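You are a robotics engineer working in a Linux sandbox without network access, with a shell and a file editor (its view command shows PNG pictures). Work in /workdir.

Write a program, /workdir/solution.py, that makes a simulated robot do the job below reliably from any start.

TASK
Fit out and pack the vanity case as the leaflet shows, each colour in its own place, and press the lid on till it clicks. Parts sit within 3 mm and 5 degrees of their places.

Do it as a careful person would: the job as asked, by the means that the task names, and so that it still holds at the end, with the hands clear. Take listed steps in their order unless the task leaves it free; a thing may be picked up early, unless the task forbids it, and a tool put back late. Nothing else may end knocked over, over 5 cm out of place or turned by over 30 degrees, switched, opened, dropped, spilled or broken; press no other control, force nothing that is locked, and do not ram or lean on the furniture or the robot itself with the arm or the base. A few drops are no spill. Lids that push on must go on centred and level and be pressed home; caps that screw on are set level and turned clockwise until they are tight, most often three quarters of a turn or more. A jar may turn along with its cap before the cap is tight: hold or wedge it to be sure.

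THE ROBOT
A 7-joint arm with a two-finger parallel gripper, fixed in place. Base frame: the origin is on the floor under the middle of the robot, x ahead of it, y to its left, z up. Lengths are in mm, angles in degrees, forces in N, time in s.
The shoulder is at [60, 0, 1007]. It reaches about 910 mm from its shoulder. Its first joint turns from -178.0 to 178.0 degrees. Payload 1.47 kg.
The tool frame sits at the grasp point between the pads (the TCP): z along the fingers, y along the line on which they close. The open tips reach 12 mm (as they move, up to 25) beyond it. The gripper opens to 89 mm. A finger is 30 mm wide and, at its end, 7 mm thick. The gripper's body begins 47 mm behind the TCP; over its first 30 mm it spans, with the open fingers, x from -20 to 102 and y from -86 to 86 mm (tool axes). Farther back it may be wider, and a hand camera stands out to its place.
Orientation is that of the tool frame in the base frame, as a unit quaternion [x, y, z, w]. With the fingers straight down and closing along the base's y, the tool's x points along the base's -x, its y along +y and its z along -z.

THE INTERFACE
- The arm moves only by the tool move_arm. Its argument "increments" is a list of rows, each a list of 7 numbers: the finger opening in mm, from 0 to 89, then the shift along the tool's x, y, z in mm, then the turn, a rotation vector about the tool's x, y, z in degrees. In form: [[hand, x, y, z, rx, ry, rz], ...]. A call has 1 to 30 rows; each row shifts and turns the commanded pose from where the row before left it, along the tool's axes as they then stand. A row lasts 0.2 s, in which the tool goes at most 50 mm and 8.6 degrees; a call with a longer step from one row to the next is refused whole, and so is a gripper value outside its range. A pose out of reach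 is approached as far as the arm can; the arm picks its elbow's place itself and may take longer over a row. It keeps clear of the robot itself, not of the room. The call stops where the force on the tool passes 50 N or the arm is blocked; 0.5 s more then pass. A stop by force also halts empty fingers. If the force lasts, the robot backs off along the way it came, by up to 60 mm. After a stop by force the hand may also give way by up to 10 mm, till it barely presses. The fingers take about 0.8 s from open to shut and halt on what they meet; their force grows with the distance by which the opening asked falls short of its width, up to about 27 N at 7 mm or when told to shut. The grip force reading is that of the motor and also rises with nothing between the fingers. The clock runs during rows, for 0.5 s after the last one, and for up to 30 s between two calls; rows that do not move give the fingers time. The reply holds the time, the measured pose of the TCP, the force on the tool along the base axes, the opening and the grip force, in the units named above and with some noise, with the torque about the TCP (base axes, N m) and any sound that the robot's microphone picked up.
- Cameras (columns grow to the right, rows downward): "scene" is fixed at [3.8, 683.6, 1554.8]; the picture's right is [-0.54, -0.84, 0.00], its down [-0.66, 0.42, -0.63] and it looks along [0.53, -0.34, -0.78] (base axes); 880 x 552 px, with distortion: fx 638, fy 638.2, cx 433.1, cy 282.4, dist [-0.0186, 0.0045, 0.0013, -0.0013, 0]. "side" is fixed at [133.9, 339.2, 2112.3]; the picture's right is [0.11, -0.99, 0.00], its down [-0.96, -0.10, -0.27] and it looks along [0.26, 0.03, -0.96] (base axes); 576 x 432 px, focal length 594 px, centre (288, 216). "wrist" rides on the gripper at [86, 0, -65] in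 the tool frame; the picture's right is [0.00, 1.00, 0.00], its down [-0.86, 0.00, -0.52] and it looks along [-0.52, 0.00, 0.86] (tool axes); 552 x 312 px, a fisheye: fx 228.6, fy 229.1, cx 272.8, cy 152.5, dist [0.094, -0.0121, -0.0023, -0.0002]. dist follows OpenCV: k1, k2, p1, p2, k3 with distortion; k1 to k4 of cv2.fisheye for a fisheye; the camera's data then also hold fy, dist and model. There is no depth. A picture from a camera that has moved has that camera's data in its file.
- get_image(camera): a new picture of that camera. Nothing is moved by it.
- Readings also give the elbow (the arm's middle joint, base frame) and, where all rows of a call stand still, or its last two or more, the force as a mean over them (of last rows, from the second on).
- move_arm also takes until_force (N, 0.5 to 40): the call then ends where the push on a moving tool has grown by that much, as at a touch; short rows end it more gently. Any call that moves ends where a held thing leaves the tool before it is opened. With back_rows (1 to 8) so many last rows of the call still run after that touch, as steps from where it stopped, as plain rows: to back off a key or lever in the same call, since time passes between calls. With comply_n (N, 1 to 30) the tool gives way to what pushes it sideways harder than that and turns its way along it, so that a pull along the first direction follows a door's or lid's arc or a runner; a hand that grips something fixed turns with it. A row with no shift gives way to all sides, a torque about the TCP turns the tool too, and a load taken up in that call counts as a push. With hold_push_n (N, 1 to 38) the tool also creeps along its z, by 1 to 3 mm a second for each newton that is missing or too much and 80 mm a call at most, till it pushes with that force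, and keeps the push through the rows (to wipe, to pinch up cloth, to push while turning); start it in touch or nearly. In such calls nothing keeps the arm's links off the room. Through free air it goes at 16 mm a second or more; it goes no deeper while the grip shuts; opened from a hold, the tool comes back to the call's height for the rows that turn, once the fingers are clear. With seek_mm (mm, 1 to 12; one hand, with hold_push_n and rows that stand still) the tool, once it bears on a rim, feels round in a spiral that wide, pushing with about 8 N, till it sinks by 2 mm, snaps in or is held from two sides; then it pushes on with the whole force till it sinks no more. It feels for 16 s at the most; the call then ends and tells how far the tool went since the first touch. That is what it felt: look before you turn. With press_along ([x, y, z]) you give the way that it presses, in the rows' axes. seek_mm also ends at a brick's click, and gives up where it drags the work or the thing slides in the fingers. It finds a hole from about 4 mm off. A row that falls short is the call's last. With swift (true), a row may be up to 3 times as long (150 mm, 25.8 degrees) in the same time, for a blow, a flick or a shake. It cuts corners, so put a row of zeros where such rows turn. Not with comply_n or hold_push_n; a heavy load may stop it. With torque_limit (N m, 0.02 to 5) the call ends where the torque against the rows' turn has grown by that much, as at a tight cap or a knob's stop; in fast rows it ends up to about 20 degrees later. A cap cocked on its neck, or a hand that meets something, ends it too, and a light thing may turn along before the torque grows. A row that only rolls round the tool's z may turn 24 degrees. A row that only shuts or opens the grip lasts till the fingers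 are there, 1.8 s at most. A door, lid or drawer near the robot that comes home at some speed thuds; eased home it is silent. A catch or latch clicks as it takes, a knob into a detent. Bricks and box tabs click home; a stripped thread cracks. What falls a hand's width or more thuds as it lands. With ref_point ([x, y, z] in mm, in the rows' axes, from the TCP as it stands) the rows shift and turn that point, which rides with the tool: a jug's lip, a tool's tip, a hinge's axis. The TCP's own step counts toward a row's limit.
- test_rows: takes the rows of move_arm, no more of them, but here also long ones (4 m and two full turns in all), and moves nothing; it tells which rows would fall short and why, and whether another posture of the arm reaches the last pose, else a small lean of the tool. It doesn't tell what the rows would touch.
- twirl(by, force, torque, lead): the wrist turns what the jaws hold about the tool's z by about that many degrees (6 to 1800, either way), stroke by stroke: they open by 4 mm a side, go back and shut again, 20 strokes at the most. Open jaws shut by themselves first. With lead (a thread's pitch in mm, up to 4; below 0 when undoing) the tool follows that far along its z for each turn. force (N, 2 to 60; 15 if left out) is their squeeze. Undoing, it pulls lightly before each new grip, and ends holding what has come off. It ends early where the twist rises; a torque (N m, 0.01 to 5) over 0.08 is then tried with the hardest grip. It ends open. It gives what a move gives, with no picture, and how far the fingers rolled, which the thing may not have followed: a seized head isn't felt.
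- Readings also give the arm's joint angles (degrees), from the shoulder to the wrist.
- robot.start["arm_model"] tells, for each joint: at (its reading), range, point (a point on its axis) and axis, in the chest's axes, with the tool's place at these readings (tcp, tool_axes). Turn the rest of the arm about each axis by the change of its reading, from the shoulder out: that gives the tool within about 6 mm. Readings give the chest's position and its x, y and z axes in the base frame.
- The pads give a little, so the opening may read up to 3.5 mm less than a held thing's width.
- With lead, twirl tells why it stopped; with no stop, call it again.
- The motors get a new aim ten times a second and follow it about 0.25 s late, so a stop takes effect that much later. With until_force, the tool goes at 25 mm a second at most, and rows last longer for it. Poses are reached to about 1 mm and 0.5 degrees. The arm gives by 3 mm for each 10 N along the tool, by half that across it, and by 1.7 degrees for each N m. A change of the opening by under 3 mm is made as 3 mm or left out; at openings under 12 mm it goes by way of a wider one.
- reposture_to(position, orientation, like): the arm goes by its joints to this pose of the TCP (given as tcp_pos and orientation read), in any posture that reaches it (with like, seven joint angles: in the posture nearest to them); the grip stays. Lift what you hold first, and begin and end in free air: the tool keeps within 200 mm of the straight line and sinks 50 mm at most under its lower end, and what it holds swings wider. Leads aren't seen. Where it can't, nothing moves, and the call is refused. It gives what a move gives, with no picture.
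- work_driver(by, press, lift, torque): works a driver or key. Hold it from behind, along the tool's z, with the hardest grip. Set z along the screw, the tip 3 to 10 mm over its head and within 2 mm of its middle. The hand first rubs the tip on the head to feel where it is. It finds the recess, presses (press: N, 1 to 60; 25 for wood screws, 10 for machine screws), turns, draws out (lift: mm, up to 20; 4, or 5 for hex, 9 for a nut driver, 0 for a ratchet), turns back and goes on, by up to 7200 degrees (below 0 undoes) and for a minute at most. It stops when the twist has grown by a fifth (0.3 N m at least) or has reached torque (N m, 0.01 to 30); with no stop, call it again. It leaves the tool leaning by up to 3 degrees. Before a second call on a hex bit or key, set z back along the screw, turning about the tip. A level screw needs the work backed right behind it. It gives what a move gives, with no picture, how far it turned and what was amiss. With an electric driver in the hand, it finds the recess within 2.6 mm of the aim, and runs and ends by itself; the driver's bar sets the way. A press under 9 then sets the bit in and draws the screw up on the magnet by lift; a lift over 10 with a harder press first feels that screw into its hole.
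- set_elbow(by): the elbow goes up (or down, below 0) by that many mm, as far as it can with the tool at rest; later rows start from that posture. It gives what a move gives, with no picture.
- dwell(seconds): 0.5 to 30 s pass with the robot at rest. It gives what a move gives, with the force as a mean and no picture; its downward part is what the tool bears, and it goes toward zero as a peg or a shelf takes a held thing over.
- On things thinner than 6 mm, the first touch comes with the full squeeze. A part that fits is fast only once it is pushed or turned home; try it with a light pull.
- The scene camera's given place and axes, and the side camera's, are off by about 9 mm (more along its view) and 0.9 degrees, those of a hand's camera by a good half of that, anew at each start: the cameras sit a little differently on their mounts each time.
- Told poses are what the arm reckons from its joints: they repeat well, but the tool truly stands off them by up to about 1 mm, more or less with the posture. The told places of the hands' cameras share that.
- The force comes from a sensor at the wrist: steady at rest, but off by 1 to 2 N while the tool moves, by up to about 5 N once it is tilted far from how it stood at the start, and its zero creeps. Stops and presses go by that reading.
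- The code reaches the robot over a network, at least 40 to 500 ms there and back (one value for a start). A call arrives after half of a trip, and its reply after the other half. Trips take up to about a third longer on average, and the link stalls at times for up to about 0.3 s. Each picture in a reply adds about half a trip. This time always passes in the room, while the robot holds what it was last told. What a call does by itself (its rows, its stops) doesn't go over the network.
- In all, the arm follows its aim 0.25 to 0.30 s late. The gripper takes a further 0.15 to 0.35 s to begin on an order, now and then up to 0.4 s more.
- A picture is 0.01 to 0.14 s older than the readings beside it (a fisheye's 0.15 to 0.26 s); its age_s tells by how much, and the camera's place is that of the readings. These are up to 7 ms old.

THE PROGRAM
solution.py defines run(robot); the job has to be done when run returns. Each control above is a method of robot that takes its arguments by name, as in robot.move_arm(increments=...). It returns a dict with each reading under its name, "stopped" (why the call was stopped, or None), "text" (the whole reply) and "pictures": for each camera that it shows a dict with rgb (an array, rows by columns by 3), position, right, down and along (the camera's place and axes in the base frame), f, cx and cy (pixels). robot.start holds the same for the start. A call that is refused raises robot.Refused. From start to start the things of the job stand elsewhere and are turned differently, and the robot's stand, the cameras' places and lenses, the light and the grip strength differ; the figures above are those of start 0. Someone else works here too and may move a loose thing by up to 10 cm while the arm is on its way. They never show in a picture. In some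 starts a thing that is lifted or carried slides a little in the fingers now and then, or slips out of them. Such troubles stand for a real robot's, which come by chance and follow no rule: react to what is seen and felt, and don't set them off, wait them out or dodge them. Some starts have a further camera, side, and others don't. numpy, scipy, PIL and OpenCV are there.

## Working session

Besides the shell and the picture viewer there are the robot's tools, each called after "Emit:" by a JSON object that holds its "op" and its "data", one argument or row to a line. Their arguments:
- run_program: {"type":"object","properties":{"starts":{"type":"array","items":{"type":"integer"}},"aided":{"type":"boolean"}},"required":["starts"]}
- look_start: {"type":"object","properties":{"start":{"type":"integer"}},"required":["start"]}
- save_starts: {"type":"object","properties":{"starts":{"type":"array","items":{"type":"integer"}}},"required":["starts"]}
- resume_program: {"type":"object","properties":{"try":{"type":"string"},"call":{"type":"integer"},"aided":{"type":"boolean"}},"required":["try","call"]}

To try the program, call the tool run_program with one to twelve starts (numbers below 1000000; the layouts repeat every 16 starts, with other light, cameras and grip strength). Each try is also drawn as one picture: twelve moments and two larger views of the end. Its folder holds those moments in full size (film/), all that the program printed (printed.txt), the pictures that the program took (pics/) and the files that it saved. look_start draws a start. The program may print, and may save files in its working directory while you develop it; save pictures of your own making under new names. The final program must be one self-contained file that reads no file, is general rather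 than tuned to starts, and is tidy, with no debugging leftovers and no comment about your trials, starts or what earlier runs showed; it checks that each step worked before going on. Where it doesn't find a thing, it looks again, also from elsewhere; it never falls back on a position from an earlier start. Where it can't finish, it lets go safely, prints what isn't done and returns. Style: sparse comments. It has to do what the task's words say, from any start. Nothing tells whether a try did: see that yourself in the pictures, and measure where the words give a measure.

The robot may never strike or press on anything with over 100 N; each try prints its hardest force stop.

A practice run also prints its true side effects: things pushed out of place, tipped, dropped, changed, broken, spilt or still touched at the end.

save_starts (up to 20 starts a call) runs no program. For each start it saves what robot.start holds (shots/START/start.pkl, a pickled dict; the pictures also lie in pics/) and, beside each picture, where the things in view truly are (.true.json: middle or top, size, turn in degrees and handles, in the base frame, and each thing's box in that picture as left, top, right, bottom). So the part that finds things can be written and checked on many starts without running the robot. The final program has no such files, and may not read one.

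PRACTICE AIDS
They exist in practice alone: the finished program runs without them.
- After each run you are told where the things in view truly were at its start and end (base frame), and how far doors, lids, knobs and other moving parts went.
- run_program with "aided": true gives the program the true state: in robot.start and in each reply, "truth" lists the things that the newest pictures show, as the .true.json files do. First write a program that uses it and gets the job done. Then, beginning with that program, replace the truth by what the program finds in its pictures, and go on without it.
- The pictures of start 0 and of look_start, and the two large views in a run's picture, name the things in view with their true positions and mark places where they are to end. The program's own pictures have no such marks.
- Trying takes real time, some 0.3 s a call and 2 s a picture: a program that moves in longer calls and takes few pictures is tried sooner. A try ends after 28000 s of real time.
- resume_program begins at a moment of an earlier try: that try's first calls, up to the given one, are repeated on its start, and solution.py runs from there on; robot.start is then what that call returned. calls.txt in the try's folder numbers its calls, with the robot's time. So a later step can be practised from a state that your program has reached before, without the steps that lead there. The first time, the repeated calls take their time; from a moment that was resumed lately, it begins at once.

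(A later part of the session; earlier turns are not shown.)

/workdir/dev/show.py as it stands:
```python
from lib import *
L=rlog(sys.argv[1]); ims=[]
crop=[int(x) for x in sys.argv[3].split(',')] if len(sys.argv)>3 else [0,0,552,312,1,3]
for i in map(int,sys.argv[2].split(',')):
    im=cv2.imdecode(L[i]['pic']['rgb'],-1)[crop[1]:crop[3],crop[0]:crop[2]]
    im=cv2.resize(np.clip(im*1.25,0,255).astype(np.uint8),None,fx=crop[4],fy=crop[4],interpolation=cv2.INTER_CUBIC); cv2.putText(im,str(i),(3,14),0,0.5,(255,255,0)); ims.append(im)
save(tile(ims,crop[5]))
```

View /workdir/runs/014_start49/film.png

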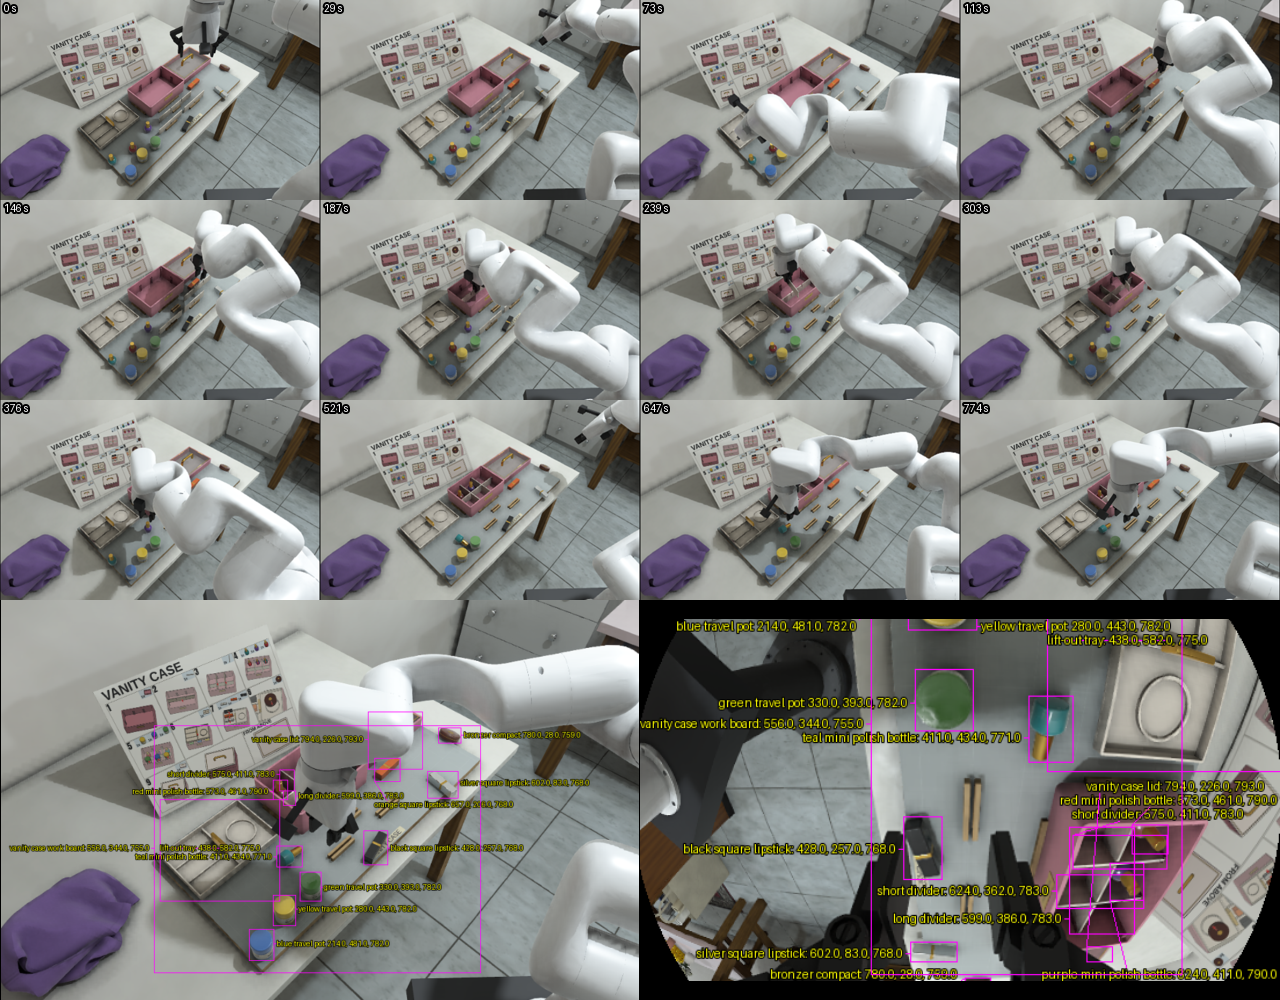

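```bash
cd /workdir && cat src/b3_search.py; cat dev/lib.py; grep -E " plan " runs/014_start49/notes.txt | tail -12
```

```text
class Appearance:
    """Points on a thing's paints and edges, for scoring many poses at once."""

    def __init__(self, thing):
        solid, random = thing.solid, np.random.default_rng(0)
        P, N, area, piece = solid.skin(np.clip(thing.size.max() / 25, 3, 6))
        bare = solid.distances(P + 0.4 * N).min(1) > 0.1
        self.skins = {}
        for paint in sorted(set(solid.paint)):
            which = random.permutation(np.flatnonzero(bare & (solid.paint[piece] == paint)))[:70]
            self.skins[paint] = np.float32(P[which]), np.float32(N[which]), np.float32(area[which])
        P, tangent, a, b, _ = solid.creases(4)
        which = random.permutation(np.flatnonzero(solid.distances(P + 0.5 * (a + b)).min(1) > 0.2))[:130]
        self.creases = [np.float32(column[which]) for column in (P, tangent, a, b)]

    def scores(self, R, p, views):
        """How well colours and edges agree, for poses with axes R and origins p."""
        turn, p = np.float32(R.transpose(0, 2, 1)), np.float32(p)[:, None]
        shares = np.array([0.4 if paint in PALE else 1.0 for paint in self.skins])
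        total = np.zeros(len(p))
        for view in views:
            eye = (np.float32(view.eye) - p) @ np.float32(R)
            for share, (paint, (P, N, area)) in zip(shares / shares.sum(), self.skins.items()):
                uv = view.project(P @ turn + p)
                weight = np.maximum((unit(eye - P) * N).sum(2), 0) * area * sample(view.open(), uv, nearest=True)
                total += share * (weight * sample(view.likeness(paint), uv)).sum(1) / (weight.sum(1) + 0.04 * area.sum())
            P, tangent, a, b = self.creases
            uv = view.project(P @ turn + p)
            run = unit(view.project((P + tangent) @ turn + p) - uv)
            weight = (np.maximum(((eye - P) * a).sum(2), ((eye - P) * b).sum(2)) > 0) * sample(view.open(), uv, nearest=True)
            grain = sample(view.grain(), uv)
            match = grain[..., 0] * (run[..., 1] ** 2 - run[..., 0] ** 2) - 2 * grain[..., 1] * run[..., 0] * run[..., 1]
            total += (2.0 if shares.max() < 1 else 1.3) * (weight * match).sum(1) / (weight.sum(1) + 10)
        return total / max(len(views), 1)

    def score(self, T, views):
        return self.scores(T[None, :3, :3], T[None, :3, 3], views)[0]


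appearance = functools.cache(Appearance)


def best_views(views, point, count):
    """The views that show a point from nearest and most nearly above."""
    def cost(view):
        d = view.eye - point
        return np.linalg.norm(d) + np.hypot(d[0], d[1]) * 0.5
    return sorted((view for view in views if view.shows(point)), key=cost)[:count]


def breed(thing, R, p, views, random, rounds=(1, 0.7, 0.5, 0.3), count=120):
    """The best pose after scattering new ones about the best so far, less widely in each round."""
    turn = np.degrees(7 / thing.size.max()) * (Z if thing.kind == "case" else 1)
    score = appearance(thing).scores(R, p, views)
    for scale in rounds:
        elite = np.argsort(-score)[:12]
        parent = random.choice(elite, count)
        spin = Rotation.from_rotvec(random.normal(0, scale, (count, 3)) * turn, degrees=True).as_matrix() @ R[parent]
        moved = p[parent] + (R[parent] - spin) @ thing.middle + random.normal(0, 2.5 * scale, (count, 3))
        R, p = np.concatenate([R[elite], spin]), np.concatenate([p[elite], moved])
        score = np.concatenate([score[elite], appearance(thing).scores(spin, moved, views)])
    return pose(p[score.argmax()], R[score.argmax()])


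def guess_case(case, views):
    """Rough poses for the case at the large pink patches of some views, each with its score, the likeliest first."""
    random, guesses, count = np.random.default_rng(0), [], 1500
    for view in views:
        mask = cv2.morphologyEx(np.uint8(view.likeness("pink") > 0.3) & view.open(), cv2.MORPH_OPEN, np.ones((7, 7)))
        _, labels, stats, _ = cv2.connectedComponentsWithStats(mask)
        for k in np.argsort(-stats[1:, 4])[:3] + 1:
            if stats[k, 4] < 500:
                continue
            pixels = np.argwhere(labels == k)[:, ::-1]
            rays = view.rays(pixels[random.integers(len(pixels), size=(count, 3))].mean(1))
            level = random.uniform(*WORK_HEIGHTS, count)
            p = view.eye + rays * ((level + 40 - view.eye[2]) / np.minimum(rays[:, 2], -0.1))[:, None] - 40 * Z
            R = Rotation.from_euler("Z", random.uniform(0, 180, (count, 1)), degrees=True).as_matrix()
            seeing = [v for v in views if v is view or v.shows(np.median(p, axis=0))]
            T = breed(case, R, p, seeing, random, (4, 4, 3, 2, 2, 1, 1, 0.5), 200)
            filled = sample(mask, view.project(apply(T, box(95, 60, (69, 70)).skin(15)[0])), nearest=True).mean()
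            guesses.append((filled * appearance(case).score(T, seeing), T))
    return sorted(guesses, key=lambda guess: -guess[0])


class Search:
    """Finds a thing anywhere in some views: poses are drawn at patches of its colours, bred and fitted."""

    def __init__(self, thing, views, world, bench):
        self.thing, self.views, self.world, self.bench = thing, views, world, bench
        self.random = np.random.default_rng(len(views))

    def patches(self):
        """Groups of rays through patches of the thing's colours that nothing known accounts for."""
        groups, level = [], self.bench[2, 3] + self.thing.size[2] * 0.7
        for view, paint in itertools.product(self.views, self.thing.keys):
            mask = np.uint8(view.likeness(paint) > 0.4) & view.open()
            if paint in PALE:
                mask &= (view.standing_out(0, 45) > 0.25) & (view.tones[..., 0] > -0.1)
            alike = (paint, "paper", "wood", *(PALE if paint in PALE else ("yellow",) if paint == "gold" else ()))
            _, labels, stats, middles = cv2.connectedComponentsWithStats(mask)
            points = view.on_level(middles[1:], level)
            local = apply(inv(self.bench), points)
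            area = stats[1:, 4] * (np.linalg.norm(points - view.eye, axis=1) / view.focal[0]) ** 2
            for k in np.flatnonzero((area > 25) & (area < 2.5 * np.prod(np.sort(self.thing.size)[1:])) & (stats[1:, 4] > 5)
                                    & (np.abs(local[:, 0]) < 560) & (np.abs(local[:, 1] + 50) < 270)):
                pixels = np.argwhere(labels == k + 1)[:, ::-1]
                rays = view.rays(pixels[self.random.integers(len(pixels), size=30)])
                rays = rays[~np.isin(self.world.paint[self.world.cast(view.eye, rays, -1.5)[1]], alike)]
                if len(rays) < 12:
                    continue
                group = next((g for g in groups if np.linalg.norm(g[0] - points[k]) < 30), None)
                if group is None:
                    group = (points[k], [])
                    groups.append(group)
                group[1].append((view, paint, rays))
        return sorted(groups, key=lambda group: -len(group[1]))[:24]

    def resting(self, count):
        """Ways in which the thing might lie."""
        kind, random = self.thing.kind, self.random
        heading = random.uniform(-180, 180, count)
        over = np.zeros(count)
        if kind in ("bottle", "pot"):
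            over = 90.0 * (random.random(count) < 0.6)
        if kind == "divider":
            astray = random.random(count) < 0.4
            heading = np.where(astray, heading, bearing(self.bench[:3, 0]) + 90.0 * (random.random(count) < 0.2))
            over = 90.0 * (astray & (random.random(count) < 0.7))
        limit = {"lipstick": 18, "compact": 20, "lid": 5, "tray": 4}.get(kind, 0)
        lean = random.normal(0, 1, (count, 3)) * [1, 1, 0] * limit * (random.random((count, 1)) < 0.4)
        return (Rotation.from_rotvec(lean, degrees=True)
                * Rotation.from_euler("ZX", np.column_stack([heading, over]), degrees=True)).as_matrix()

    def draw(self, point, sources, count):
        R = self.resting(count)
        above = point + 300 * Z + np.vstack([np.zeros((3, 3)), 22 * circle(22, 25)])
        ground = [p[2] - self.world.cast(p, -Z[None])[0][0] for p in above]
        ground = np.clip(ground, self.bench[2, 3] - BOARD_HEIGHT, self.bench[2, 3] + 90)
        height = self.random.choice(ground, count) - (R[:, 2] @ self.thing.corners[::3].T).min(1)
        p = np.zeros((count, 3))
        for k, (view, paint, rays) in enumerate(sources):
            part = slice(k, None, len(sources))
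            P, N, _ = appearance(self.thing).skins[paint]
            facing = R[part, 2] @ N.T + self.random.random((len(R[part]), len(N)))
            anchor = np.einsum("kij,kj->ki", R[part], P[facing.argmax(1)])
            ray = rays[self.random.integers(len(rays), size=len(anchor))]
            p[part] = view.eye + ray * ((height[part] + anchor[:, 2] - view.eye[2]) / ray[:, 2])[:, None] - anchor
        return R, p

    def rate(self, T, views, give=(20, 20, 20, 10, 10, 10)):
        """The fit that starts at T, with a merit from its edges, its colours and how it rests."""
        thing = self.thing
        fit = Fit(thing, T, views, self.world, give, reaches=(2.5, 1.5, 1, 1))
        gap = self.world.distances(apply(fit.T, np.vstack([thing.corners[::2], thing.middle]))).min()
        fit.merit = fit.quality + appearance(thing).score(fit.T, views) / 2 - 0.08 * max(abs(gap) - 2.5, 0)
        return fit

    def better_way_round(self, fit, views):
        thing = self.thing
        if thing.kind not in ("lipstick", "tray", "pot"):
            return fit
        axis = fit.T[:3, 2] if thing.kind == "tray" else np.cross(fit.T[:3, 2 if thing.round else 0], [0.01, 0, 1])
        other = self.rate(turned(fit.T, 180 * unit(axis), thing.centre(fit.T)), views)
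        return max(fit, other, key=lambda f: f.merit)

    def run(self, effort=1):
        """The likeliest fits, the best first."""
        thing, starts, fits = self.thing, [], []
        large = thing.size.max() > 100
        for point, sources in self.patches():
            views = best_views(self.views, point, 3)
            R, p = self.draw(point, sources, effort * (500 if large else 250))
            free = self.world.distances(p + R @ thing.middle).min(1) > thing.size.min() / 2 - 6
            score = appearance(thing).scores(R, p, views[:2]) * (free | large)
            elite = np.argsort(-score)[:40]
            starts.append((score.max(), R[elite], p[elite], views))
        for _, R, p, views in sorted(starts, key=lambda s: -s[0])[:3 * effort]:
            T = breed(thing, R, p, views, self.random)
            views = best_views(self.views, thing.centre(T), 3)
            fits.append(self.better_way_round(self.rate(T, views), views))
        return sorted(fits, key=lambda fit: -fit.merit)
import pickle, glob, time, sys
src=''.join(open(f).read() for f in sorted(glob.glob('/workdir/src/*.py'))+['/workdir/dev/tail.py'])
open('/workdir/dev/sol.py','w').write(src)
sys.path.insert(0,'/workdir/dev')
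from sol import *
import sol
print=sol._print
np.set_printoptions(suppress=True,linewidth=200,precision=2)
def load(d):
    log=pickle.load(open(glob.glob(f'/workdir/runs/{d}/log.pkl')[0],'rb'))
    V=[]
    for l in log:
        if l.get('cam')=='wrist':
            if 'T' not in l: l['T']=pose(l['r']['tcp_pos'],Rotation.from_quat(l['r']['orientation']).as_matrix()); l['width']=l['r']['grip_width']
            v=View(l['pic'],l['T'],l['width']); v.tag=l.get('tag'); v.truth=l['truth']; V.append(v)
    return log,V
def tile(ims,cols):
    ims=list(ims); h=max(i.shape[0] for i in ims); w=max(i.shape[1] for i in ims)
    ims=[np.pad(i,((0,h-i.shape[0]),(0,w-i.shape[1]),(0,0))) for i in ims]
    while len(ims)%cols: ims.append(ims[0]*0)
    return np.vstack([np.hstack(ims[i:i+cols]) for i in range(0,len(ims),cols)])
def save(im,f='/workdir/v/a.png'): cv2.imwrite(f,im[...,::-1])
def draw(e,T,size=300,gain=1.5,text=''):
    v=e.view; uv=v.project(apply(T,e.points)); c=(uv.min(0)+uv.max(0))/2; r=max((uv.max(0)-uv.min(0)).max()/2+8,20); k=size/2/r
    M=np.array([[k,0,size/2-k*c[0]],[0,k,size/2-k*c[1]]])
    im=np.clip(cv2.warpAffine(v.rgb*(0.6+0.4*v.open()[...,None]).astype(np.float32),M,(size,size),flags=cv2.INTER_CUBIC)*gain,0,255).astype(np.uint8)
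    for p,s in zip(uv,e.support):
        q=M@[*p,1]; cv2.circle(im,(int(q[0]*16),int(q[1]*16)),20,(0,255,0) if s>.5 else (255,0,255),-1,cv2.LINE_AA,4)
    cv2.putText(im,text,(3,14),0,0.45,(255,255,0))
    return im
def truth_of0(th,truth):
    w=th.name.split()
    key={'bottle':w[0]+' mini','pot':w[0]+' travel','lipstick':w[0]+' square','tray':'tray','compact':'compact','lid':'case lid','divider':' '.join(w[-2:]),'case':'xx'}[th.kind]
    c=[t for t in truth if key in t['name']]
    if 'short' in key and len(c)==2: c.sort(key=lambda t:t['centre'][0]-t['centre'][1]); c=[c[w[0]=='right']]
    return c[0] if c else None
def true_pose(th,t):
    R=rot(Z*t['yaw'])
    return pose(np.array(t['centre'])-R@th.middle,R)
def new_case(T):
    c=Thing('case','case',case_solid(),'pink',np.eye(4)); c.T=T; return c
def prepared(d):
    log,V=load(d); C=log[0]['C']; case=new_case(C)
    import os
    f=f'/workdir/runs/{d}/cal.pkl'
    if os.path.exists(f): e,case.T=pickle.load(open(f,'rb'))
    else:
        e,q=calibrate(case,V[:10],bench_solid().at(C),np.zeros(6),(10,8,6,4,2.5,1.5,1,1)); pickle.dump((e,case.T),open(f,'wb'))
    for v in V: v.mount(e)
    return log,V,case
RUNS=[d.split('/')[-1] for d in sorted(glob.glob('/workdir/runs/009*'))]
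def nearest(V,c,n=4):
    ok=[v for v in V if sample(v.open(),v.project(c[None]),True)[0]]
    return sorted(ok,key=lambda v:np.linalg.norm(v.eye-c))[:n]
def true_world(log,V,case):
    things=list(leaflet_steps()); tr={}
    for th in things:
        t=truth_of0(th,log[0]['truth']); th.t=t; th.T=true_pose(th,t)
        if th.kind=='divider' : pass
    return things
def others(things,case,th):
    return union([bench_solid().at(case.T),case.solid.at(case.T)]+[t.solid.at(t.T) for t in things if t is not th and t.T is not None])
def rlog(d):
    L=pickle.load(open(glob.glob(f'/workdir/runs/{d}*/log.pkl')[0],'rb'))
    return L
def rview(L,i):
    l=L[i]; v=View(dict(l['pic'],rgb=cv2.imdecode(l['pic']['rgb'],-1)),l['T'],l['width']); v.mount(L[-1]['error']); v.balance(L[-1]['cast']); return v
def rscene(L,i):
    S=Scene(None); l=L[i]; S.case.T=l['case']; S.bench=L[-1]['bench']; S.fixtures=bench_solid().at(S.bench); S.error=L[-1]['error']; S.cast=L[-1]['cast']
    for t,(T,d) in zip(S.things,l['things']): t.T,t.done,t.lost=T,d,T is None
    TRUTH[0]=l['truth']
    return S
def named(S,n): return [t for t in S.things if n in t.name][0]
 263.0 p23  plan 0.76 (0.55 0.04 0.17 21 14)
 324.5 p27  plan 0.00 (0.00 0.00 0.00 34 25)
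 370.9 p32  plan 0.08 (0.00 0.01 0.07 34 25)
 417.6 p37  plan 0.10 (0.00 0.05 0.06 34 25)
 528.8 p62  plan 14.74 (1 0.39 13.35 50 41)
 565.0 p65  plan 13.66 (0.00 0.18 13.48 34 25)
 591.4 p68  plan 14.68 (1 0.37 13.30 50 41)
 627.0 p71  plan 13.70 (0.00 0.19 13.52 34 25)
 653.6 p74  plan 14.74 (1 0.40 13.34 50 41)
 689.7 p77  plan 13.70 (0.00 0.19 13.52 34 25)
 716.2 p80  plan 14.73 (1 0.38 13.34 50 41)
 751.8 p83  plan 13.70 (0.00 0.19 13.52 34 25)
```

```bash
cd /workdir && export OMP_NUM_THREADS=1 && python3 dev/show.py 014_start49 12,13,40,41,61,62
```

```text
(no output)
```

View /workdir/v/a.png

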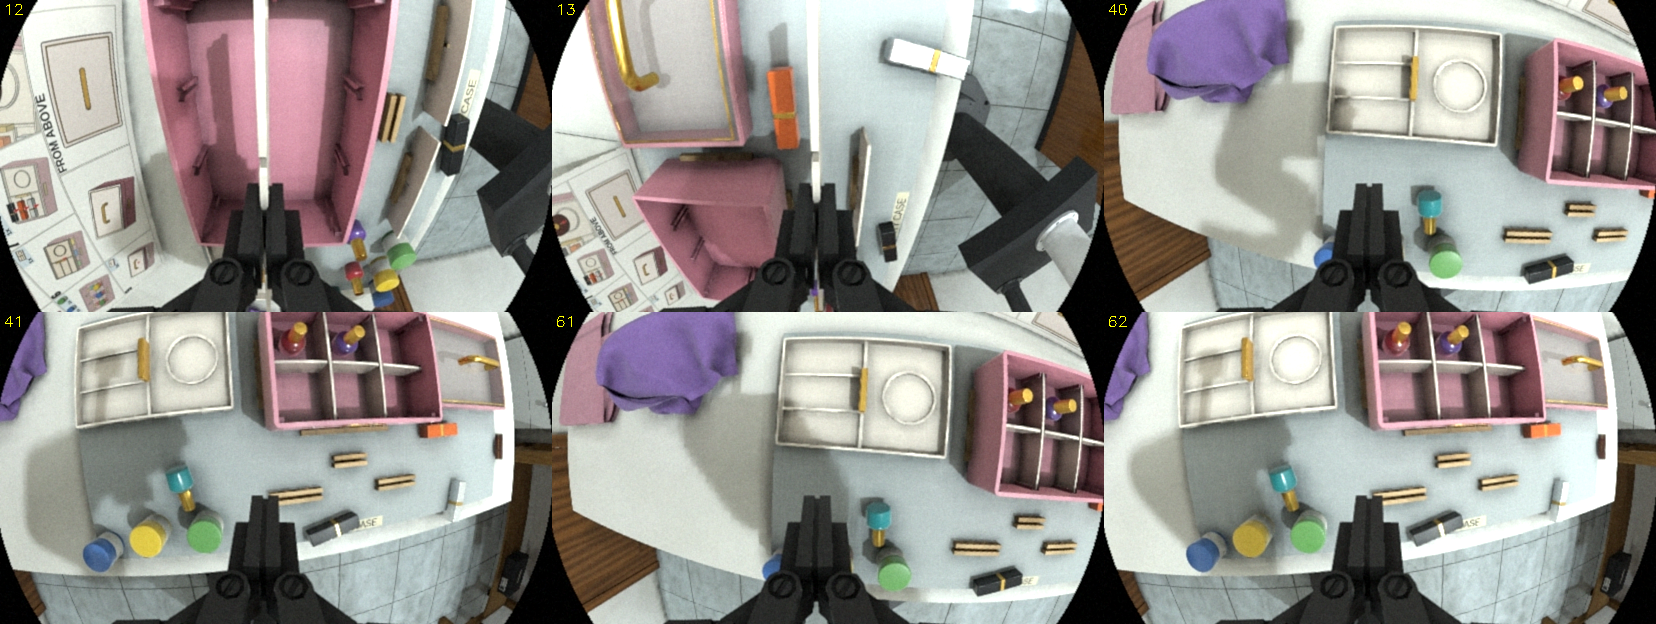

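```bash
cd /workdir && for s in 50 53; do echo == $s; awk '/audit/{f=1} f' runs/014_start$s/notes.txt | grep -v -E "^ *[0-9.]+ p[0-9]+ +(case|plan) " | cut -c1-330; done
```

```text
== 50
 555.5 p58  audit long divider 1.36 0.68 [0.04 0.03 0.4 ]
 555.5 p58  audit left short divider 1.37 0.29 [-0.25 -0.16  0.46]
 555.5 p58  audit right short divider 1.34 0.59 [-0.16 -0.41  0.49]
 555.5 p58  audit red bottle 1.28 0.35 [ 1.69 -0.76 -0.  ]
 555.5 p58  audit purple bottle 1.14 0.10 [ 1.91 -0.37 -0.01]
 555.5 p58  audit teal bottle 1.31 0.25 [ 1.06 -0.36  0.02]
 555.5 p58  audit green pot 1.01 0.33 [-0.31 -0.26  0.05]
 555.5 p58  audit blue pot 1.06 0.53 [ 0.98 -0.11  0.09]
 555.5 p58  audit yellow pot 1.16 0.14 [ 0.83 -0.09  0.  ]
 561.7 p59  recheck tray 1.41 0.72 513 0.88 err [ 0.3  0.1 -0.2] yaw 0 tilt 0
 568.4 p59  take tray 8.10 [-0.46  0.17  0.04] [-0.3 -0.2  1. ]
 568.4 p60  in hand 1.17 1.17 0.54 456 [0.38 0.08 0.16] [ 0.13  0.11 -0.04] 8.10 err [-1.6 -0.9  0.2] yaw 0 tilt 0
 578.5 p61  in hand 1.23 1.23 0.58 454 [-0.    0.21  0.4 ] [-0.29 -0.38 -0.16] 8.10 err [-0.6  0.2 -0.2] yaw 1 tilt 0
 589.2 p61  feel -1 False 0.20 [-0.21 -0.07 -0.6 ] [-0.03 -0.06  0.  ]
 598.0 p63  inspect tray 0.50 1.11 1029 [-0.64 -1.33 -0.77] [1.56 0.64] err [-0.1 -0.4 -0.7] yaw 0 tilt 0
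 598.0 p63  PRINT tray: in place
 607.7 p64  recheck silver lipstick 1.29 0.63 194 1.75 err [-1.  -0.6  0.6] yaw -0 tilt 90
 615.7 p64  take silver lipstick 74.40 [-0.29  0.09 -0.14] [ 0.1 -0.1  0. ]
 615.7 p65  in hand 1.22 1.22 0.51 234 [-0.06 -0.03 -0.02] [-0.05  0.05  0.04] 74.40 err [-1.  -0.7  0.8] yaw -0 tilt 90
 631.8 p66  in hand 0.85 0.85 0.24 236 [-1.32  0.15  0.37] [ 0.22  2.6  -0.08] 74.40 err [-1.3 -0.5  0.2] yaw 1 tilt 89
 638.5 p66  feel 4 False 3.67 [ 0.14 -0.14 -0.3 ] [0.04 0.04 0.  ]
 641.5 p66  feel -1 True 2.07 [ 0.21 -0.21  0.1 ] [ 0.03  0.03 -0.01]
 651.3 p68  inspect silver lipstick 0.45 0.95 360 [ 2.44 -1.16  0.04] [2.7  0.98] err [ 0.4 -0.4 -0.1] yaw 1 tilt 90
 651.3 p68  nudge 6.17
 662.2 p68  take silver lipstick 74.00 [ 0.44 -0.05 -0.39] [ 0.  -0.3  0.1]
 662.2 p69  in hand 0.98 0.98 0.25 244 [ 0.84  0.13 -0.  ] [ 0.01  0.   -0.  ] 74.00 err [-0.7 -1.1 -0.9] yaw 0 tilt 90
 667.7 p69  feel -1 True -0.46 [0.21 0.07 0.4 ] [0.01 0.05 0.  ]
 677.9 p71  inspect silver lipstick 0.45 0.95 360 [1.19 0.72 0.06] [1.39 0.09] err [-0.2 -0.7 -0.1] yaw 1 tilt 90
 677.9 p71  PRINT silver lipstick: in place
 681.8 p72  recheck orange lipstick 1.49 0.81 143 0.25 err [-0.2  0.7  0.9] yaw 1 tilt 0
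 688.9 p72  take orange lipstick 20.40 [ 0.88 -0.48  0.21] [ 0.2 -0.3  0.1]
 688.9 p73  in hand 0.92 0.92 0.42 115 [-0.57  0.01 -0.18] [ 0.    0.06 -0.01] 20.40 err [-0.9  2.1  0.9] yaw 1 tilt 0
 699.2 p74  in hand 0.98 0.98 0.43 112 [-0.42  0.07  0.73] [-0.02  0.22  0.05] 20.40 err [-0.7  0.3  0.2] yaw 0 tilt 3
 705.5 p74  feel 4 False 4.50 [ 0.42 -0.14 -0.4 ] [0.03 0.07 0.  ]
 708.8 p74  feel -1 True 1.70 [ 0.35 -0.07  0.5 ] [ 0.01  0.01 -0.01]
 720.6 p76  inspect orange lipstick 0.56 1.12 356 [-0.58 -1.26  0.05] [1.38 0.84] err [ 0.4 -0.9 -0.1] yaw -1 tilt 0
 720.6 p76  PRINT orange lipstick: in place
 727.4 p77  recheck black lipstick 1.45 0.79 137 1.18 err [-0.8 -0.2  0. ] yaw 0 tilt 0
 734.3 p77  take black lipstick 20.00 [ 0.81 -0.51  0.01] [ 0.2 -0.3  0.2]
 734.3 p78  in hand 1.22 1.22 0.62 112 [ 1.08  0.1  -0.1 ] [-0.    0.25 -0.04] 20.00 err [-1.1  0.9  0.1] yaw 1 tilt 0
 745.7 p79  in hand 1.19 1.19 0.60 111 [ 0.45  0.14 -0.27] [0.   1.04 0.09] 20.00 err [-0.9 -0.4 -0.1] yaw -0 tilt 1
 752.2 p79  feel 4 False 3.76 [ 0.28 -0.14 -0.5 ] [0.02 0.05 0.  ]
 755.7 p79  feel -1 True 0.56 [ 0.21 -0.21  0.3 ] [0.05 0.08 0.  ]
 767.6 p81  inspect black lipstick 0.41 0.87 360 [ 1.2 -1.3  0. ] [1.77 1.27] err [ 0.1 -0.4 -0.2] yaw -1 tilt 0
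 767.6 p81  PRINT black lipstick: in place
 772.3 p82  recheck compact 1.35 0.53 105 0.68 err [-0.5  0.4 -0.8] yaw -135 tilt 0
 779.9 p82  take compact 56.00 [-0.57  0.01  1.01] [ 0.4 -0.7 -0.1]
 779.9 p83  in hand 0.82 0.82 0.24 161 [0.89 0.03 0.03] [ 0.    0.06 -0.  ] 56.00 err [-1.7  0.5 -1.6] yaw -75 tilt 0
 790.7 p84  in hand 0.95 0.95 0.34 186 [ 0.48  0.12 -0.97] [-0.06  2.26 -0.  ] 56.00 err [-1.   0.5 -0.3] yaw -75 tilt 1
 799.5 p84  feel -1 False 0.35 [ 0.92 -0.21  1.6 ] [0.03 0.18 0.04]
 811.0 p86  inspect compact 0.42 1.09 268 [ 0.49 -0.92 -0.96] [1.37 1.45] err [-0.2 -0.2 -0.8] yaw -75 tilt 0
 811.0 p86  PRINT compact: in place
 818.9 p89  audit silver lipstick 1.31 0.47 [ 1.33  0.36 -0.06]
 818.9 p89  audit orange lipstick 1.11 0.77 [-0.7  -0.64  0.02]
 818.9 p89  audit black lipstick 1.21 1.53 [ 1.15 -0.81 -0.09]
 818.9 p89  audit compact 1.28 1.84 [ 0.1  -1.11 -1.04]
 824.1 p90  recheck lid 1.31 0.75 474 1.33 err [-1.2 -0.4 -0.7] yaw -0 tilt 0
 830.9 p90  take lid 12.00 [-0.15 -0.1  -0.24] [ 1.1 -0.3 -0.3]
 830.9 p91  in hand 0.41 0.41 0.11 423 [ 0.16  0.01 -0.02] [ 0.01 -0.04  0.02] 12.00 err [-0.9  0.4 -0.6] yaw -6 tilt 0
 841.2 p92  in hand 0.43 0.61 0.29 410 [-0.29 -0.02  2.81] [-0.46 11.73 -0.06] 12.00 err [ 5.8  0.8 -3. ] yaw -9 tilt 0
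 851.4 p92  feel -1 True 10.71 [ 1.27 -0.14 -2.3 ] [0.04 0.16 0.06]
 854.2 p92  feel -1 True 10.61 [ 1.41 -0.14 -2.3 ] [0.04 0.15 0.05]
 871.4 p92  seek ['clock: 871.4', 'tcp_pos: [665.3, 240.8, 913.9]', 'orientation: [0.911, -0.348, 0.203, -0.085]'] [ 1.7 -1.2  5.1]
 872.5 p92  sought 9.44 [4.01 0.91 9.44]
 877.1 p92  feel -1 True 9.58 [ 1.27 -0.14 -2.5 ] [0.04 0.13 0.05]
 879.8 p92  feel -1 True 9.19 [ 1.63  0.07 -1.2 ] [0.13 0.01 0.06]
 897.0 p92  seek ['clock: 897.0', 'tcp_pos: [664.5, 241.1, 912.4]', 'orientation: [0.912, -0.345, 0.202, -0.088]'] [ 0.5 -0.3  5.1]
 898.1 p92  sought 7.94 [2.82 0.87 7.94]
 903.1 p92  feel -1 True 8.07 [ 1.41 -0.14 -2.6 ] [0.05 0.18 0.07]
 905.8 p92  feel -1 True 8.01 [ 0.92 -0.07 -2.2 ] [0.07 0.16 0.06]
 923.0 p92  seek ['clock: 923.0', 'tcp_pos: [660.7, 237.7, 911.1]', 'orientation: [0.905, -0.363, 0.207, -0.08]'] [ 3.2 -2.2  5. ]
 924.1 p92  sought 6.65 [ 3.44 -4.98  6.65]
 928.8 p92  feel -1 True 6.47 [1.34 0.07 0.4 ] [ 0.09  0.17 -0.07]
 931.4 p92  feel -1 True 6.47 [ 1.48 -0.36  0.  ] [ 0.04  0.2  -0.09]
 948.6 p92  seek ['clock: 948.6', 'tcp_pos: [662.9, 236.4, 909.6]', 'orientation: [0.908, -0.359, 0.203, -0.079]'] [ 1.3 -0.5  4. ]
 949.7 p92  sought 5.10 [ 5.49 -4.74  5.1 ]
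 954.1 p92  feel -1 True 5.30 [ 1.06 -0.07  0.  ] [ 0.11  0.22 -0.01]
 956.7 p92  feel -1 True 5.30 [ 1.34 -0.64 -0.1 ] [ 0.08  0.2  -0.03]
 966.5 p92  seek ['clock: 966.5', 'tcp_pos: [656.3, 245.9, 909.5]', 'orientation: [0.913, -0.343, 0.207, -0.08]'] [-1.5 -2.5  6.4]
 967.5 p92  sought 5.07 [-5.21 -2.33  5.07]
 967.5 p92  PRINT lid: it would not go in
 978.8 p93  in hand 0.43 0.59 0.25 439 [-2.06 -0.23  2.69] [2.12 9.49 0.12] 12.00 err [-4.5  3.9 -8. ] yaw -8 tilt 1
 986.5 p93  feel 4 False 3.43 [ 0.64  0.78 -2.8 ] [-0.08  0.1   0.07]
 989.0 p93  feel -1 False -0.88 [ 0.64  0.78 -2.7 ] [-0.1   0.09  0.07]
 999.6 p95  locate lid [1.28] err [ 0.3 -1.3 -0.8] yaw -0 tilt 0
1002.5 p96  recheck lid 1.25 0.68 449 0.50 err [ 0.5 -1.3 -1. ] yaw -0 tilt 0
1009.1 p96  take lid 12.00 [ 0.08 -0.02  0.41] [-0.6 -1.   1.4]
1009.1 p97  in hand 1.07 1.07 0.55 364 [ 0.02  0.22 -0.34] [ 0.27 -0.28 -0.08] 12.00 err [-0.4 -1.4 -1.1] yaw -0 tilt 0
1020.6 p98  in hand 1.24 1.24 0.63 369 [0.83 0.1  0.24] [-0.07  0.08 -0.05] 12.00 err [-0.8  0.1 -0.6] yaw -0 tilt 0
1030.1 p98  feel -1 True 9.87 [ 0.28 -0.14 -2.7 ] [0.03 0.06 0.  ]
1032.8 p98  feel -1 True 10.07 [ 0.28 -0.14 -2.7 ] [0.03 0.06 0.01]
1032.8 p98  REPLY stopped in row 5: it sank and bears again, or is held from two sides; the commanded pose is now the measured one None 12.00 [667.9 247.  907.1] False
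1039.2 p98  seek ['clock: 1039.2', 'tcp_pos: [667.9, 247.0, 907.1]', 'orientation: [0.926, -0.378, 0.006, 0.002]'] [-0.1 -0.6 -1.3]
1040.3 p98  sought 1.19 [-1.88  1.11  1.19]
1043.0 p98  press 3 0.98 [-1.9 -0.1  4. ] 
1045.7 p98  press 6 0.88 [-3.3 -0.7  7.8] 
1045.7 p98  REPLY None snap 12.00 [667.5 246.4 905.6] False
1049.3 p98  press 9 -0.43 [-8.3 -2.8 19.1] snap
1064.0 p100 inspect lid 0.67 1.24 1189 [-1.46  0.96  0.14] [1.74 0.2 ] err [ 0.  -0.3 -1.1] yaw -0 tilt 0
1064.0 p100 PRINT lid: in place
1067.9 p100 PRINT The case is packed and its lid has clicked home.
cpu 75
== 53
 623.9 p73  audit long divider 1.39 0.62 [ 0.04  0.49 -0.08]
 623.9 p73  audit left short divider 1.35 0.12 [0.21 0.5  0.45]
 623.9 p73  audit right short divider 1.38 0.62 [0.14 0.28 0.46]
 623.9 p73  audit red bottle 1.33 0.24 [ 0.13  0.71 -0.02]
 623.9 p73  audit purple bottle 1.15 0.17 [ 0.85  0.88 -0.01]
 623.9 p73  audit teal bottle 1.37 0.38 [-1.55  0.17  0.01]
 623.9 p73  audit green pot 1.08 0.25 [-0.13  0.13  0.04]
 623.9 p73  audit blue pot 1.11 0.32 [-0.63  1.    0.06]
 623.9 p73  audit yellow pot 1.15 0.52 [-0.25  1.05  0.02]
 629.8 p74  recheck tray 1.37 0.65 516 1.62 err [-0.9  1.7 -0.7] yaw 0 tilt 0
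 636.5 p74  take tray 7.90 [ 0.32 -0.49  0.21] [0.2 0.3 0.4]
 636.5 p75  in hand 1.32 1.32 0.64 453 [ 0.05 -0.04  0.88] [ 0.   -0.07 -0.08] 7.90 err [-0.7  1.   0.3] yaw 0 tilt 0
 646.3 p76  in hand 1.33 1.33 0.66 451 [ 0.04 -0.15 -0.2 ] [ 0.04 -0.08  0.06] 7.90 err [-0.4  2.3 -0. ] yaw -0 tilt 0
 657.5 p76  feel -1 True 0.97 [0.21 0.92 0.1 ] [-0.1   0.01  0.01]
 666.4 p78  inspect tray 0.61 1.23 1027 [-1.02 -0.96  0.22] [1.35 0.21] err [-0.8  1.7 -0.4] yaw 0 tilt 0
 666.4 p78  PRINT tray: in place
 670.6 p79  recheck silver lipstick 1.37 0.72 139 0.96 err [-1.3  1.3 -0.9] yaw -1 tilt 0
 677.5 p79  take silver lipstick 20.50 [0.11 0.09 0.16] [ 0.1 -0.1  0.4]
 677.5 p80  in hand 0.90 0.90 0.40 87 [ 0.41 -0.02  0.15] [ 0.   -0.1   0.01] 20.50 err [-0.3  1.8 -0.6] yaw 0 tilt 0
 689.8 p81  in hand 1.06 1.06 0.51 112 [-0.76  0.02 -2.27] [-0.05 -1.61  0.01] 20.50 err [-0.4  0.4  1. ] yaw 0 tilt 4
 696.1 p81  feel 4 False 4.28 [ 0.14 -0.    0.1 ] [-0.02  0.01 -0.01]
 699.3 p81  feel -1 True 0.98 [ 0.14 -0.14  0.6 ] [ 0.    0.   -0.02]
 711.3 p83  inspect silver lipstick 0.44 0.93 329 [-0.78  1.65  0.07] [1.83 0.54] err [-1.1  1.7 -0.8] yaw 0 tilt 0
 711.3 p83  PRINT silver lipstick: in place
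 717.4 p84  recheck orange lipstick 1.57 0.83 128 0.78 err [-0.3  2.  -0.6] yaw -1 tilt 0
 724.1 p84  take orange lipstick 20.00 [ 0.56 -0.17 -0.26] [0.1 0.  0.4]
 724.1 p85  in hand 1.30 1.30 0.68 108 [ 0.97 -0.04  0.2 ] [0.   0.07 0.02] 20.00 err [-1.3  0.9 -0.3] yaw 0 tilt 0
 734.2 p86  in hand 1.26 1.26 0.62 108 [ 0.35 -0.06 -0.55] [-0.04  0.44 -0.06] 20.00 err [-1.4  0.9  0.4] yaw 0 tilt 1
 740.3 p86  feel 4 False 3.99 [-0.07  0.21  0.1 ] [-0.04 -0.01 -0.01]
 743.2 p86  feel -1 True 0.99 [ 0.14 -0.    0.3 ] [-0.01  0.04 -0.01]
 755.1 p88  inspect orange lipstick 0.64 1.20 332 [1.6  0.11 0.13] [1.61 0.16] err [-0.7  0.5 -0.7] yaw -0 tilt 0
 755.1 p88  PRINT orange lipstick: in place
 760.5 p89  recheck black lipstick 1.45 0.81 134 1.29 err [-0.3  1.  -0.8] yaw -0 tilt 0
 767.6 p89  take black lipstick 20.00 [-0.29 -0.15 -0.35] [0.  0.1 0.4]
 767.6 p90  in hand 1.34 1.34 0.74 109 [1.06 0.04 0.28] [ 0.   -0.07 -0.03] 20.00 err [-1.9  0.8 -0.5] yaw -0 tilt 0
 778.6 p91  in hand 1.34 1.34 0.72 108 [ 0.35 -0.07 -0.38] [-0.04  0.17 -0.1 ] 20.00 err [-1.9  0.6 -0.4] yaw -0 tilt 0
 784.8 p91  feel 4 False 3.90 [-0.07 -0.35  0.  ] [ 0.05 -0.01  0.  ]
 788.0 p91  feel -1 True 0.40 [-0.28 -0.28  0.6 ] [ 0.02 -0.02  0.01]
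 799.7 p93  inspect black lipstick 0.43 0.90 331 [1.54 0.18 0.05] [1.55 1.25] err [-1.6  0.3 -0.8] yaw -1 tilt 0
 799.7 p93  PRINT black lipstick: in place
 804.3 p94  recheck compact 1.50 0.65 126 0.18 err [ 0.1  0.9 -0.5] yaw 21 tilt 0
 811.8 p94  take compact 55.70 [-0.24 -0.77 -0.33] [0.1 0.1 0.6]
 811.8 p95  in hand 0.96 0.96 0.31 178 [ 0.66 -0.02 -0.14] [-0.01  0.18  0.  ] 55.70 err [-0.  -0.1 -1.2] yaw 66 tilt 1
 822.6 p96  in hand 1.18 1.18 0.46 179 [-0.36 -0.18 -0.29] [ 0.01  1.88 -0.  ] 55.70 err [-0.5  0.6 -0.1] yaw 66 tilt 1
 831.0 p96  feel -1 False 1.02 [-0.28 -0.14  2.  ] [ 0.    0.   -0.01]
 842.5 p98  inspect compact 0.46 1.14 260 [-0.22  1.53  0.44] [1.8  2.05] err [-0.9  1.6 -0.1] yaw 66 tilt 0
 842.5 p98  PRINT compact: in place
 850.0 p101 audit silver lipstick 1.34 1.17 [-0.89  0.83  0.02]
 850.0 p101 audit orange lipstick 1.12 0.43 [1.55 0.39 0.11]
 850.0 p101 audit black lipstick 1.35 1.50 [1.5  0.89 0.09]
 850.0 p101 audit compact 1.31 2.46 [-0.53  1.48  0.01]
 855.1 p102 recheck lid 1.23 0.68 528 0.67 err [ 0.7  1.9 -0. ] yaw -0 tilt 0
 861.6 p102 take lid 12.10 [ 0.57 -0.88 -0.31] [-0.1 -0.7  0.6]
 861.6 p103 in hand 1.14 1.14 0.61 419 [ 0.22 -0.13  0.2 ] [-0.11  0.19  0.01] 12.10 err [0.5 1.6 0.1] yaw 0 tilt 0
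 872.1 p104 in hand 1.19 1.19 0.59 420 [-0.49 -0.12 -0.55] [0.13 0.16 0.05] 12.10 err [-0.3  0.6 -0.7] yaw 0 tilt 0
 883.1 p104 feel -1 True 4.24 [ 0.78 -0.5  -0.1 ] [0.18 0.06 0.  ]
 885.6 p104 feel -1 True 3.24 [-0.07 -0.21 -2.2 ] [-0.05 -0.01 -0.01]
 902.8 p104 seek ['clock: 902.8', 'tcp_pos: [528.0, 247.5, 907.6]', 'orientation: [0.921, -0.387, 0.045, 0.026]'] [-3.  -4.5  5. ]
 903.9 p104 sought 2.85 [-0.69 -1.24  2.85]
 906.9 p104 press 3 2.65 [-3.3 -5.1 14.7] 
 909.8 p104 press 6 2.45 [-2.5 -3.9 20.2] 
 909.8 p104 REPLY None snap 11.70 [527.6 246.6 904.6] False
 913.7 p104 press 9 -0.24 [-3.  -5.1 35.7] snap
 929.0 p106 inspect lid 0.67 1.24 1191 [-0.92 -2.64  1.5 ] [3.23 0.29] err [-1.   0.6 -0.4] yaw -0 tilt 0
 929.0 p106 PRINT lid: in place
 932.8 p106 PRINT The case is packed and its lid has clicked home.
cpu 79
```

```bash
cd /workdir && cat src/a_geom.py | sed -n 1,110p; cat dev/p1.py
```

```text
"""Fits out and packs the vanity case as its leaflet shows, then presses the lid home."""
import collections
import functools
import itertools

import cv2
import numpy as np
from scipy.spatial.transform import Rotation

X, Y, Z = np.eye(3)
inv = np.linalg.inv


class Trouble(Exception):
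    """A step that did not work."""


# ---------------------------------------------------------------- geometry

def unit(v):
    return v / (np.linalg.norm(v, axis=-1, keepdims=True) + 1e-12)


def rot(vector):
    return cv2.Rodrigues(np.radians(np.asarray(vector, float)))[0]


def rotvec(R):
    return Rotation.from_matrix(R[:3, :3]).as_rotvec(degrees=True)


def pose(p=(0, 0, 0), R=None):
    T = np.eye(4)
    T[:3, 3] = p
    if R is not None:
        T[:3, :3] = R
    return T


def apply(T, points):
    return np.asarray(points, float) @ T[:3, :3].T + T[:3, 3]


def shifted(T, by):
    return pose(T[:3, 3] + by, T[:3, :3])


def turned(T, by, about):
    """T turned by a rotation vector (degrees) about a point."""
    R = rot(by)
    return pose(about + R @ (T[:3, 3] - about), R @ T[:3, :3])


def wrap(angle):
    return (angle + 180) % 360 - 180


def bearing(v):
    return np.degrees(np.arctan2(v[1], v[0]))


def angle_between(a, b):
    return np.degrees(np.arccos(np.clip(unit(a) @ unit(b), -1, 1)))


def swing(a, b):
    """The least rotation vector that takes direction a to b."""
    axis = np.cross(a, b)
    if np.linalg.norm(axis) < 1e-9:
        axis = np.cross(a, X if abs(a[0]) < 0.9 else Y)
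    return unit(axis) * angle_between(a, b)


def downward(heading, pitch=0.0, roll=0.0):
    """Tool axes with x toward heading; pitch points the fingers toward the camera's side."""
    return rot(Z * heading) @ rot(X * 180) @ rot(Y * pitch) @ rot(X * roll)


def heading_and_lean(R):
    lean = swing(-Z, R[:3, 2])
    return bearing(rot(-lean) @ R[:3, 0]), lean


class Solid:
    """Painted boxes and cylinders (about their own z)."""
    FIELDS = ("middle", "axes", "half", "round", "paint", "edges")

    def __init__(self, *columns):
        self.middle, self.axes, self.half, self.round, self.paint, self.edges = map(np.asarray, columns)

    def __add__(self, other):
        return Solid(*(np.concatenate([getattr(self, f), getattr(other, f)]) for f in self.FIELDS))

    def __getitem__(self, which):
        return Solid(*(getattr(self, f)[which] for f in self.FIELDS))

    def __len__(self):
        return len(self.half)

    def at(self, T):
        return Solid(apply(T, self.middle), T[:3, :3] @ self.axes, self.half, self.round, self.paint, self.edges)

    def distances(self, points):
        """Signed distance from each point to each piece."""
        flat = self.axes.transpose(1, 0, 2).reshape(3, -1).astype(np.float32)
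        offset = np.einsum("mi,mij->mj", self.middle, self.axes).astype(np.float32)
        q = np.abs((points.astype(np.float32) @ flat).reshape(len(points), -1, 3) - offset)
        q[:, self.round, 0] = np.hypot(q[:, self.round, 0], q[:, self.round, 1])
        q[:, self.round, 1] = -1e3
        q -= self.half.astype(np.float32)
from lib import *
import json
def layout(i):
    st=pickle.load(open(f'/workdir/shots/{i}/start.pkl','rb'))
    tr={ (t['name'],tuple(t['centre'])):t for f in glob.glob(f'/workdir/shots/{i}/pics/*.true.json') for t in (lambda j: j if isinstance(j,list) else j['things'])(json.load(open(f)))}
    tr=list(tr.values()); ld=[t for t in tr if 'long div' in t['name']][0]
    return st,tr,pose([ld['centre'][0], ld['centre'][1], 758], rot(Z*ld['yaw'])) @ pose([0,120,0])
class R:
    Refused=KeyError
    def test_rows(self,**k): return dict(text='every row is in reach')
if __name__=='__main__':
  for k in map(int,sys.argv[1].split(',')):
    log,V,case=prepared(RUNS[k]); V=V[:10]; st,tr,C=layout(int(RUNS[k][9:])%16)
    r=R(); r.start=st; P=Packer(r); S=P.scene; S.case.T=S.bench=case.T; S.first_views=V; S.survey=lambda *a:[]; S.fixtures=bench_solid().at(case.T)
    S.error=pickle.load(open(f'/workdir/runs/{RUNS[k]}/cal.pkl','rb'))[0]
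    S.take_stock(); print(RUNS[k],[t.name for t in S.things if t.lost],[t.name for t in S.things if P.precarious(t)])
    for th in S.things:
        for n in range(3):
            t=time.time()
            try: g,a,b,direct=P.plan(th,True)
            except Trouble as e: print('  ',th.name,e); break
            d=lambda s:f'cost {s.cost:.1f} open {s.opening} lean {angle_between(s.tool[:3,2],-Z):.0f} tw {P.arm.twist(s.tool):.0f} sl {P.arm.slack(s.tool):.0f}'
            if len(sys.argv)>2 or a.cost+b.cost+g.cost>4.5 or not direct: print('  ',th.name[:12],g.width,g.cost,'|',d(a),'|',d(b),'' if direct else apply(inv(C),b.T[:3,3]).round(),f'{time.time()-t:.1f}s')
            th.T=b.T if not direct else S.case.T@th.place
            if direct: break
        th.T=S.case.T@th.place
```

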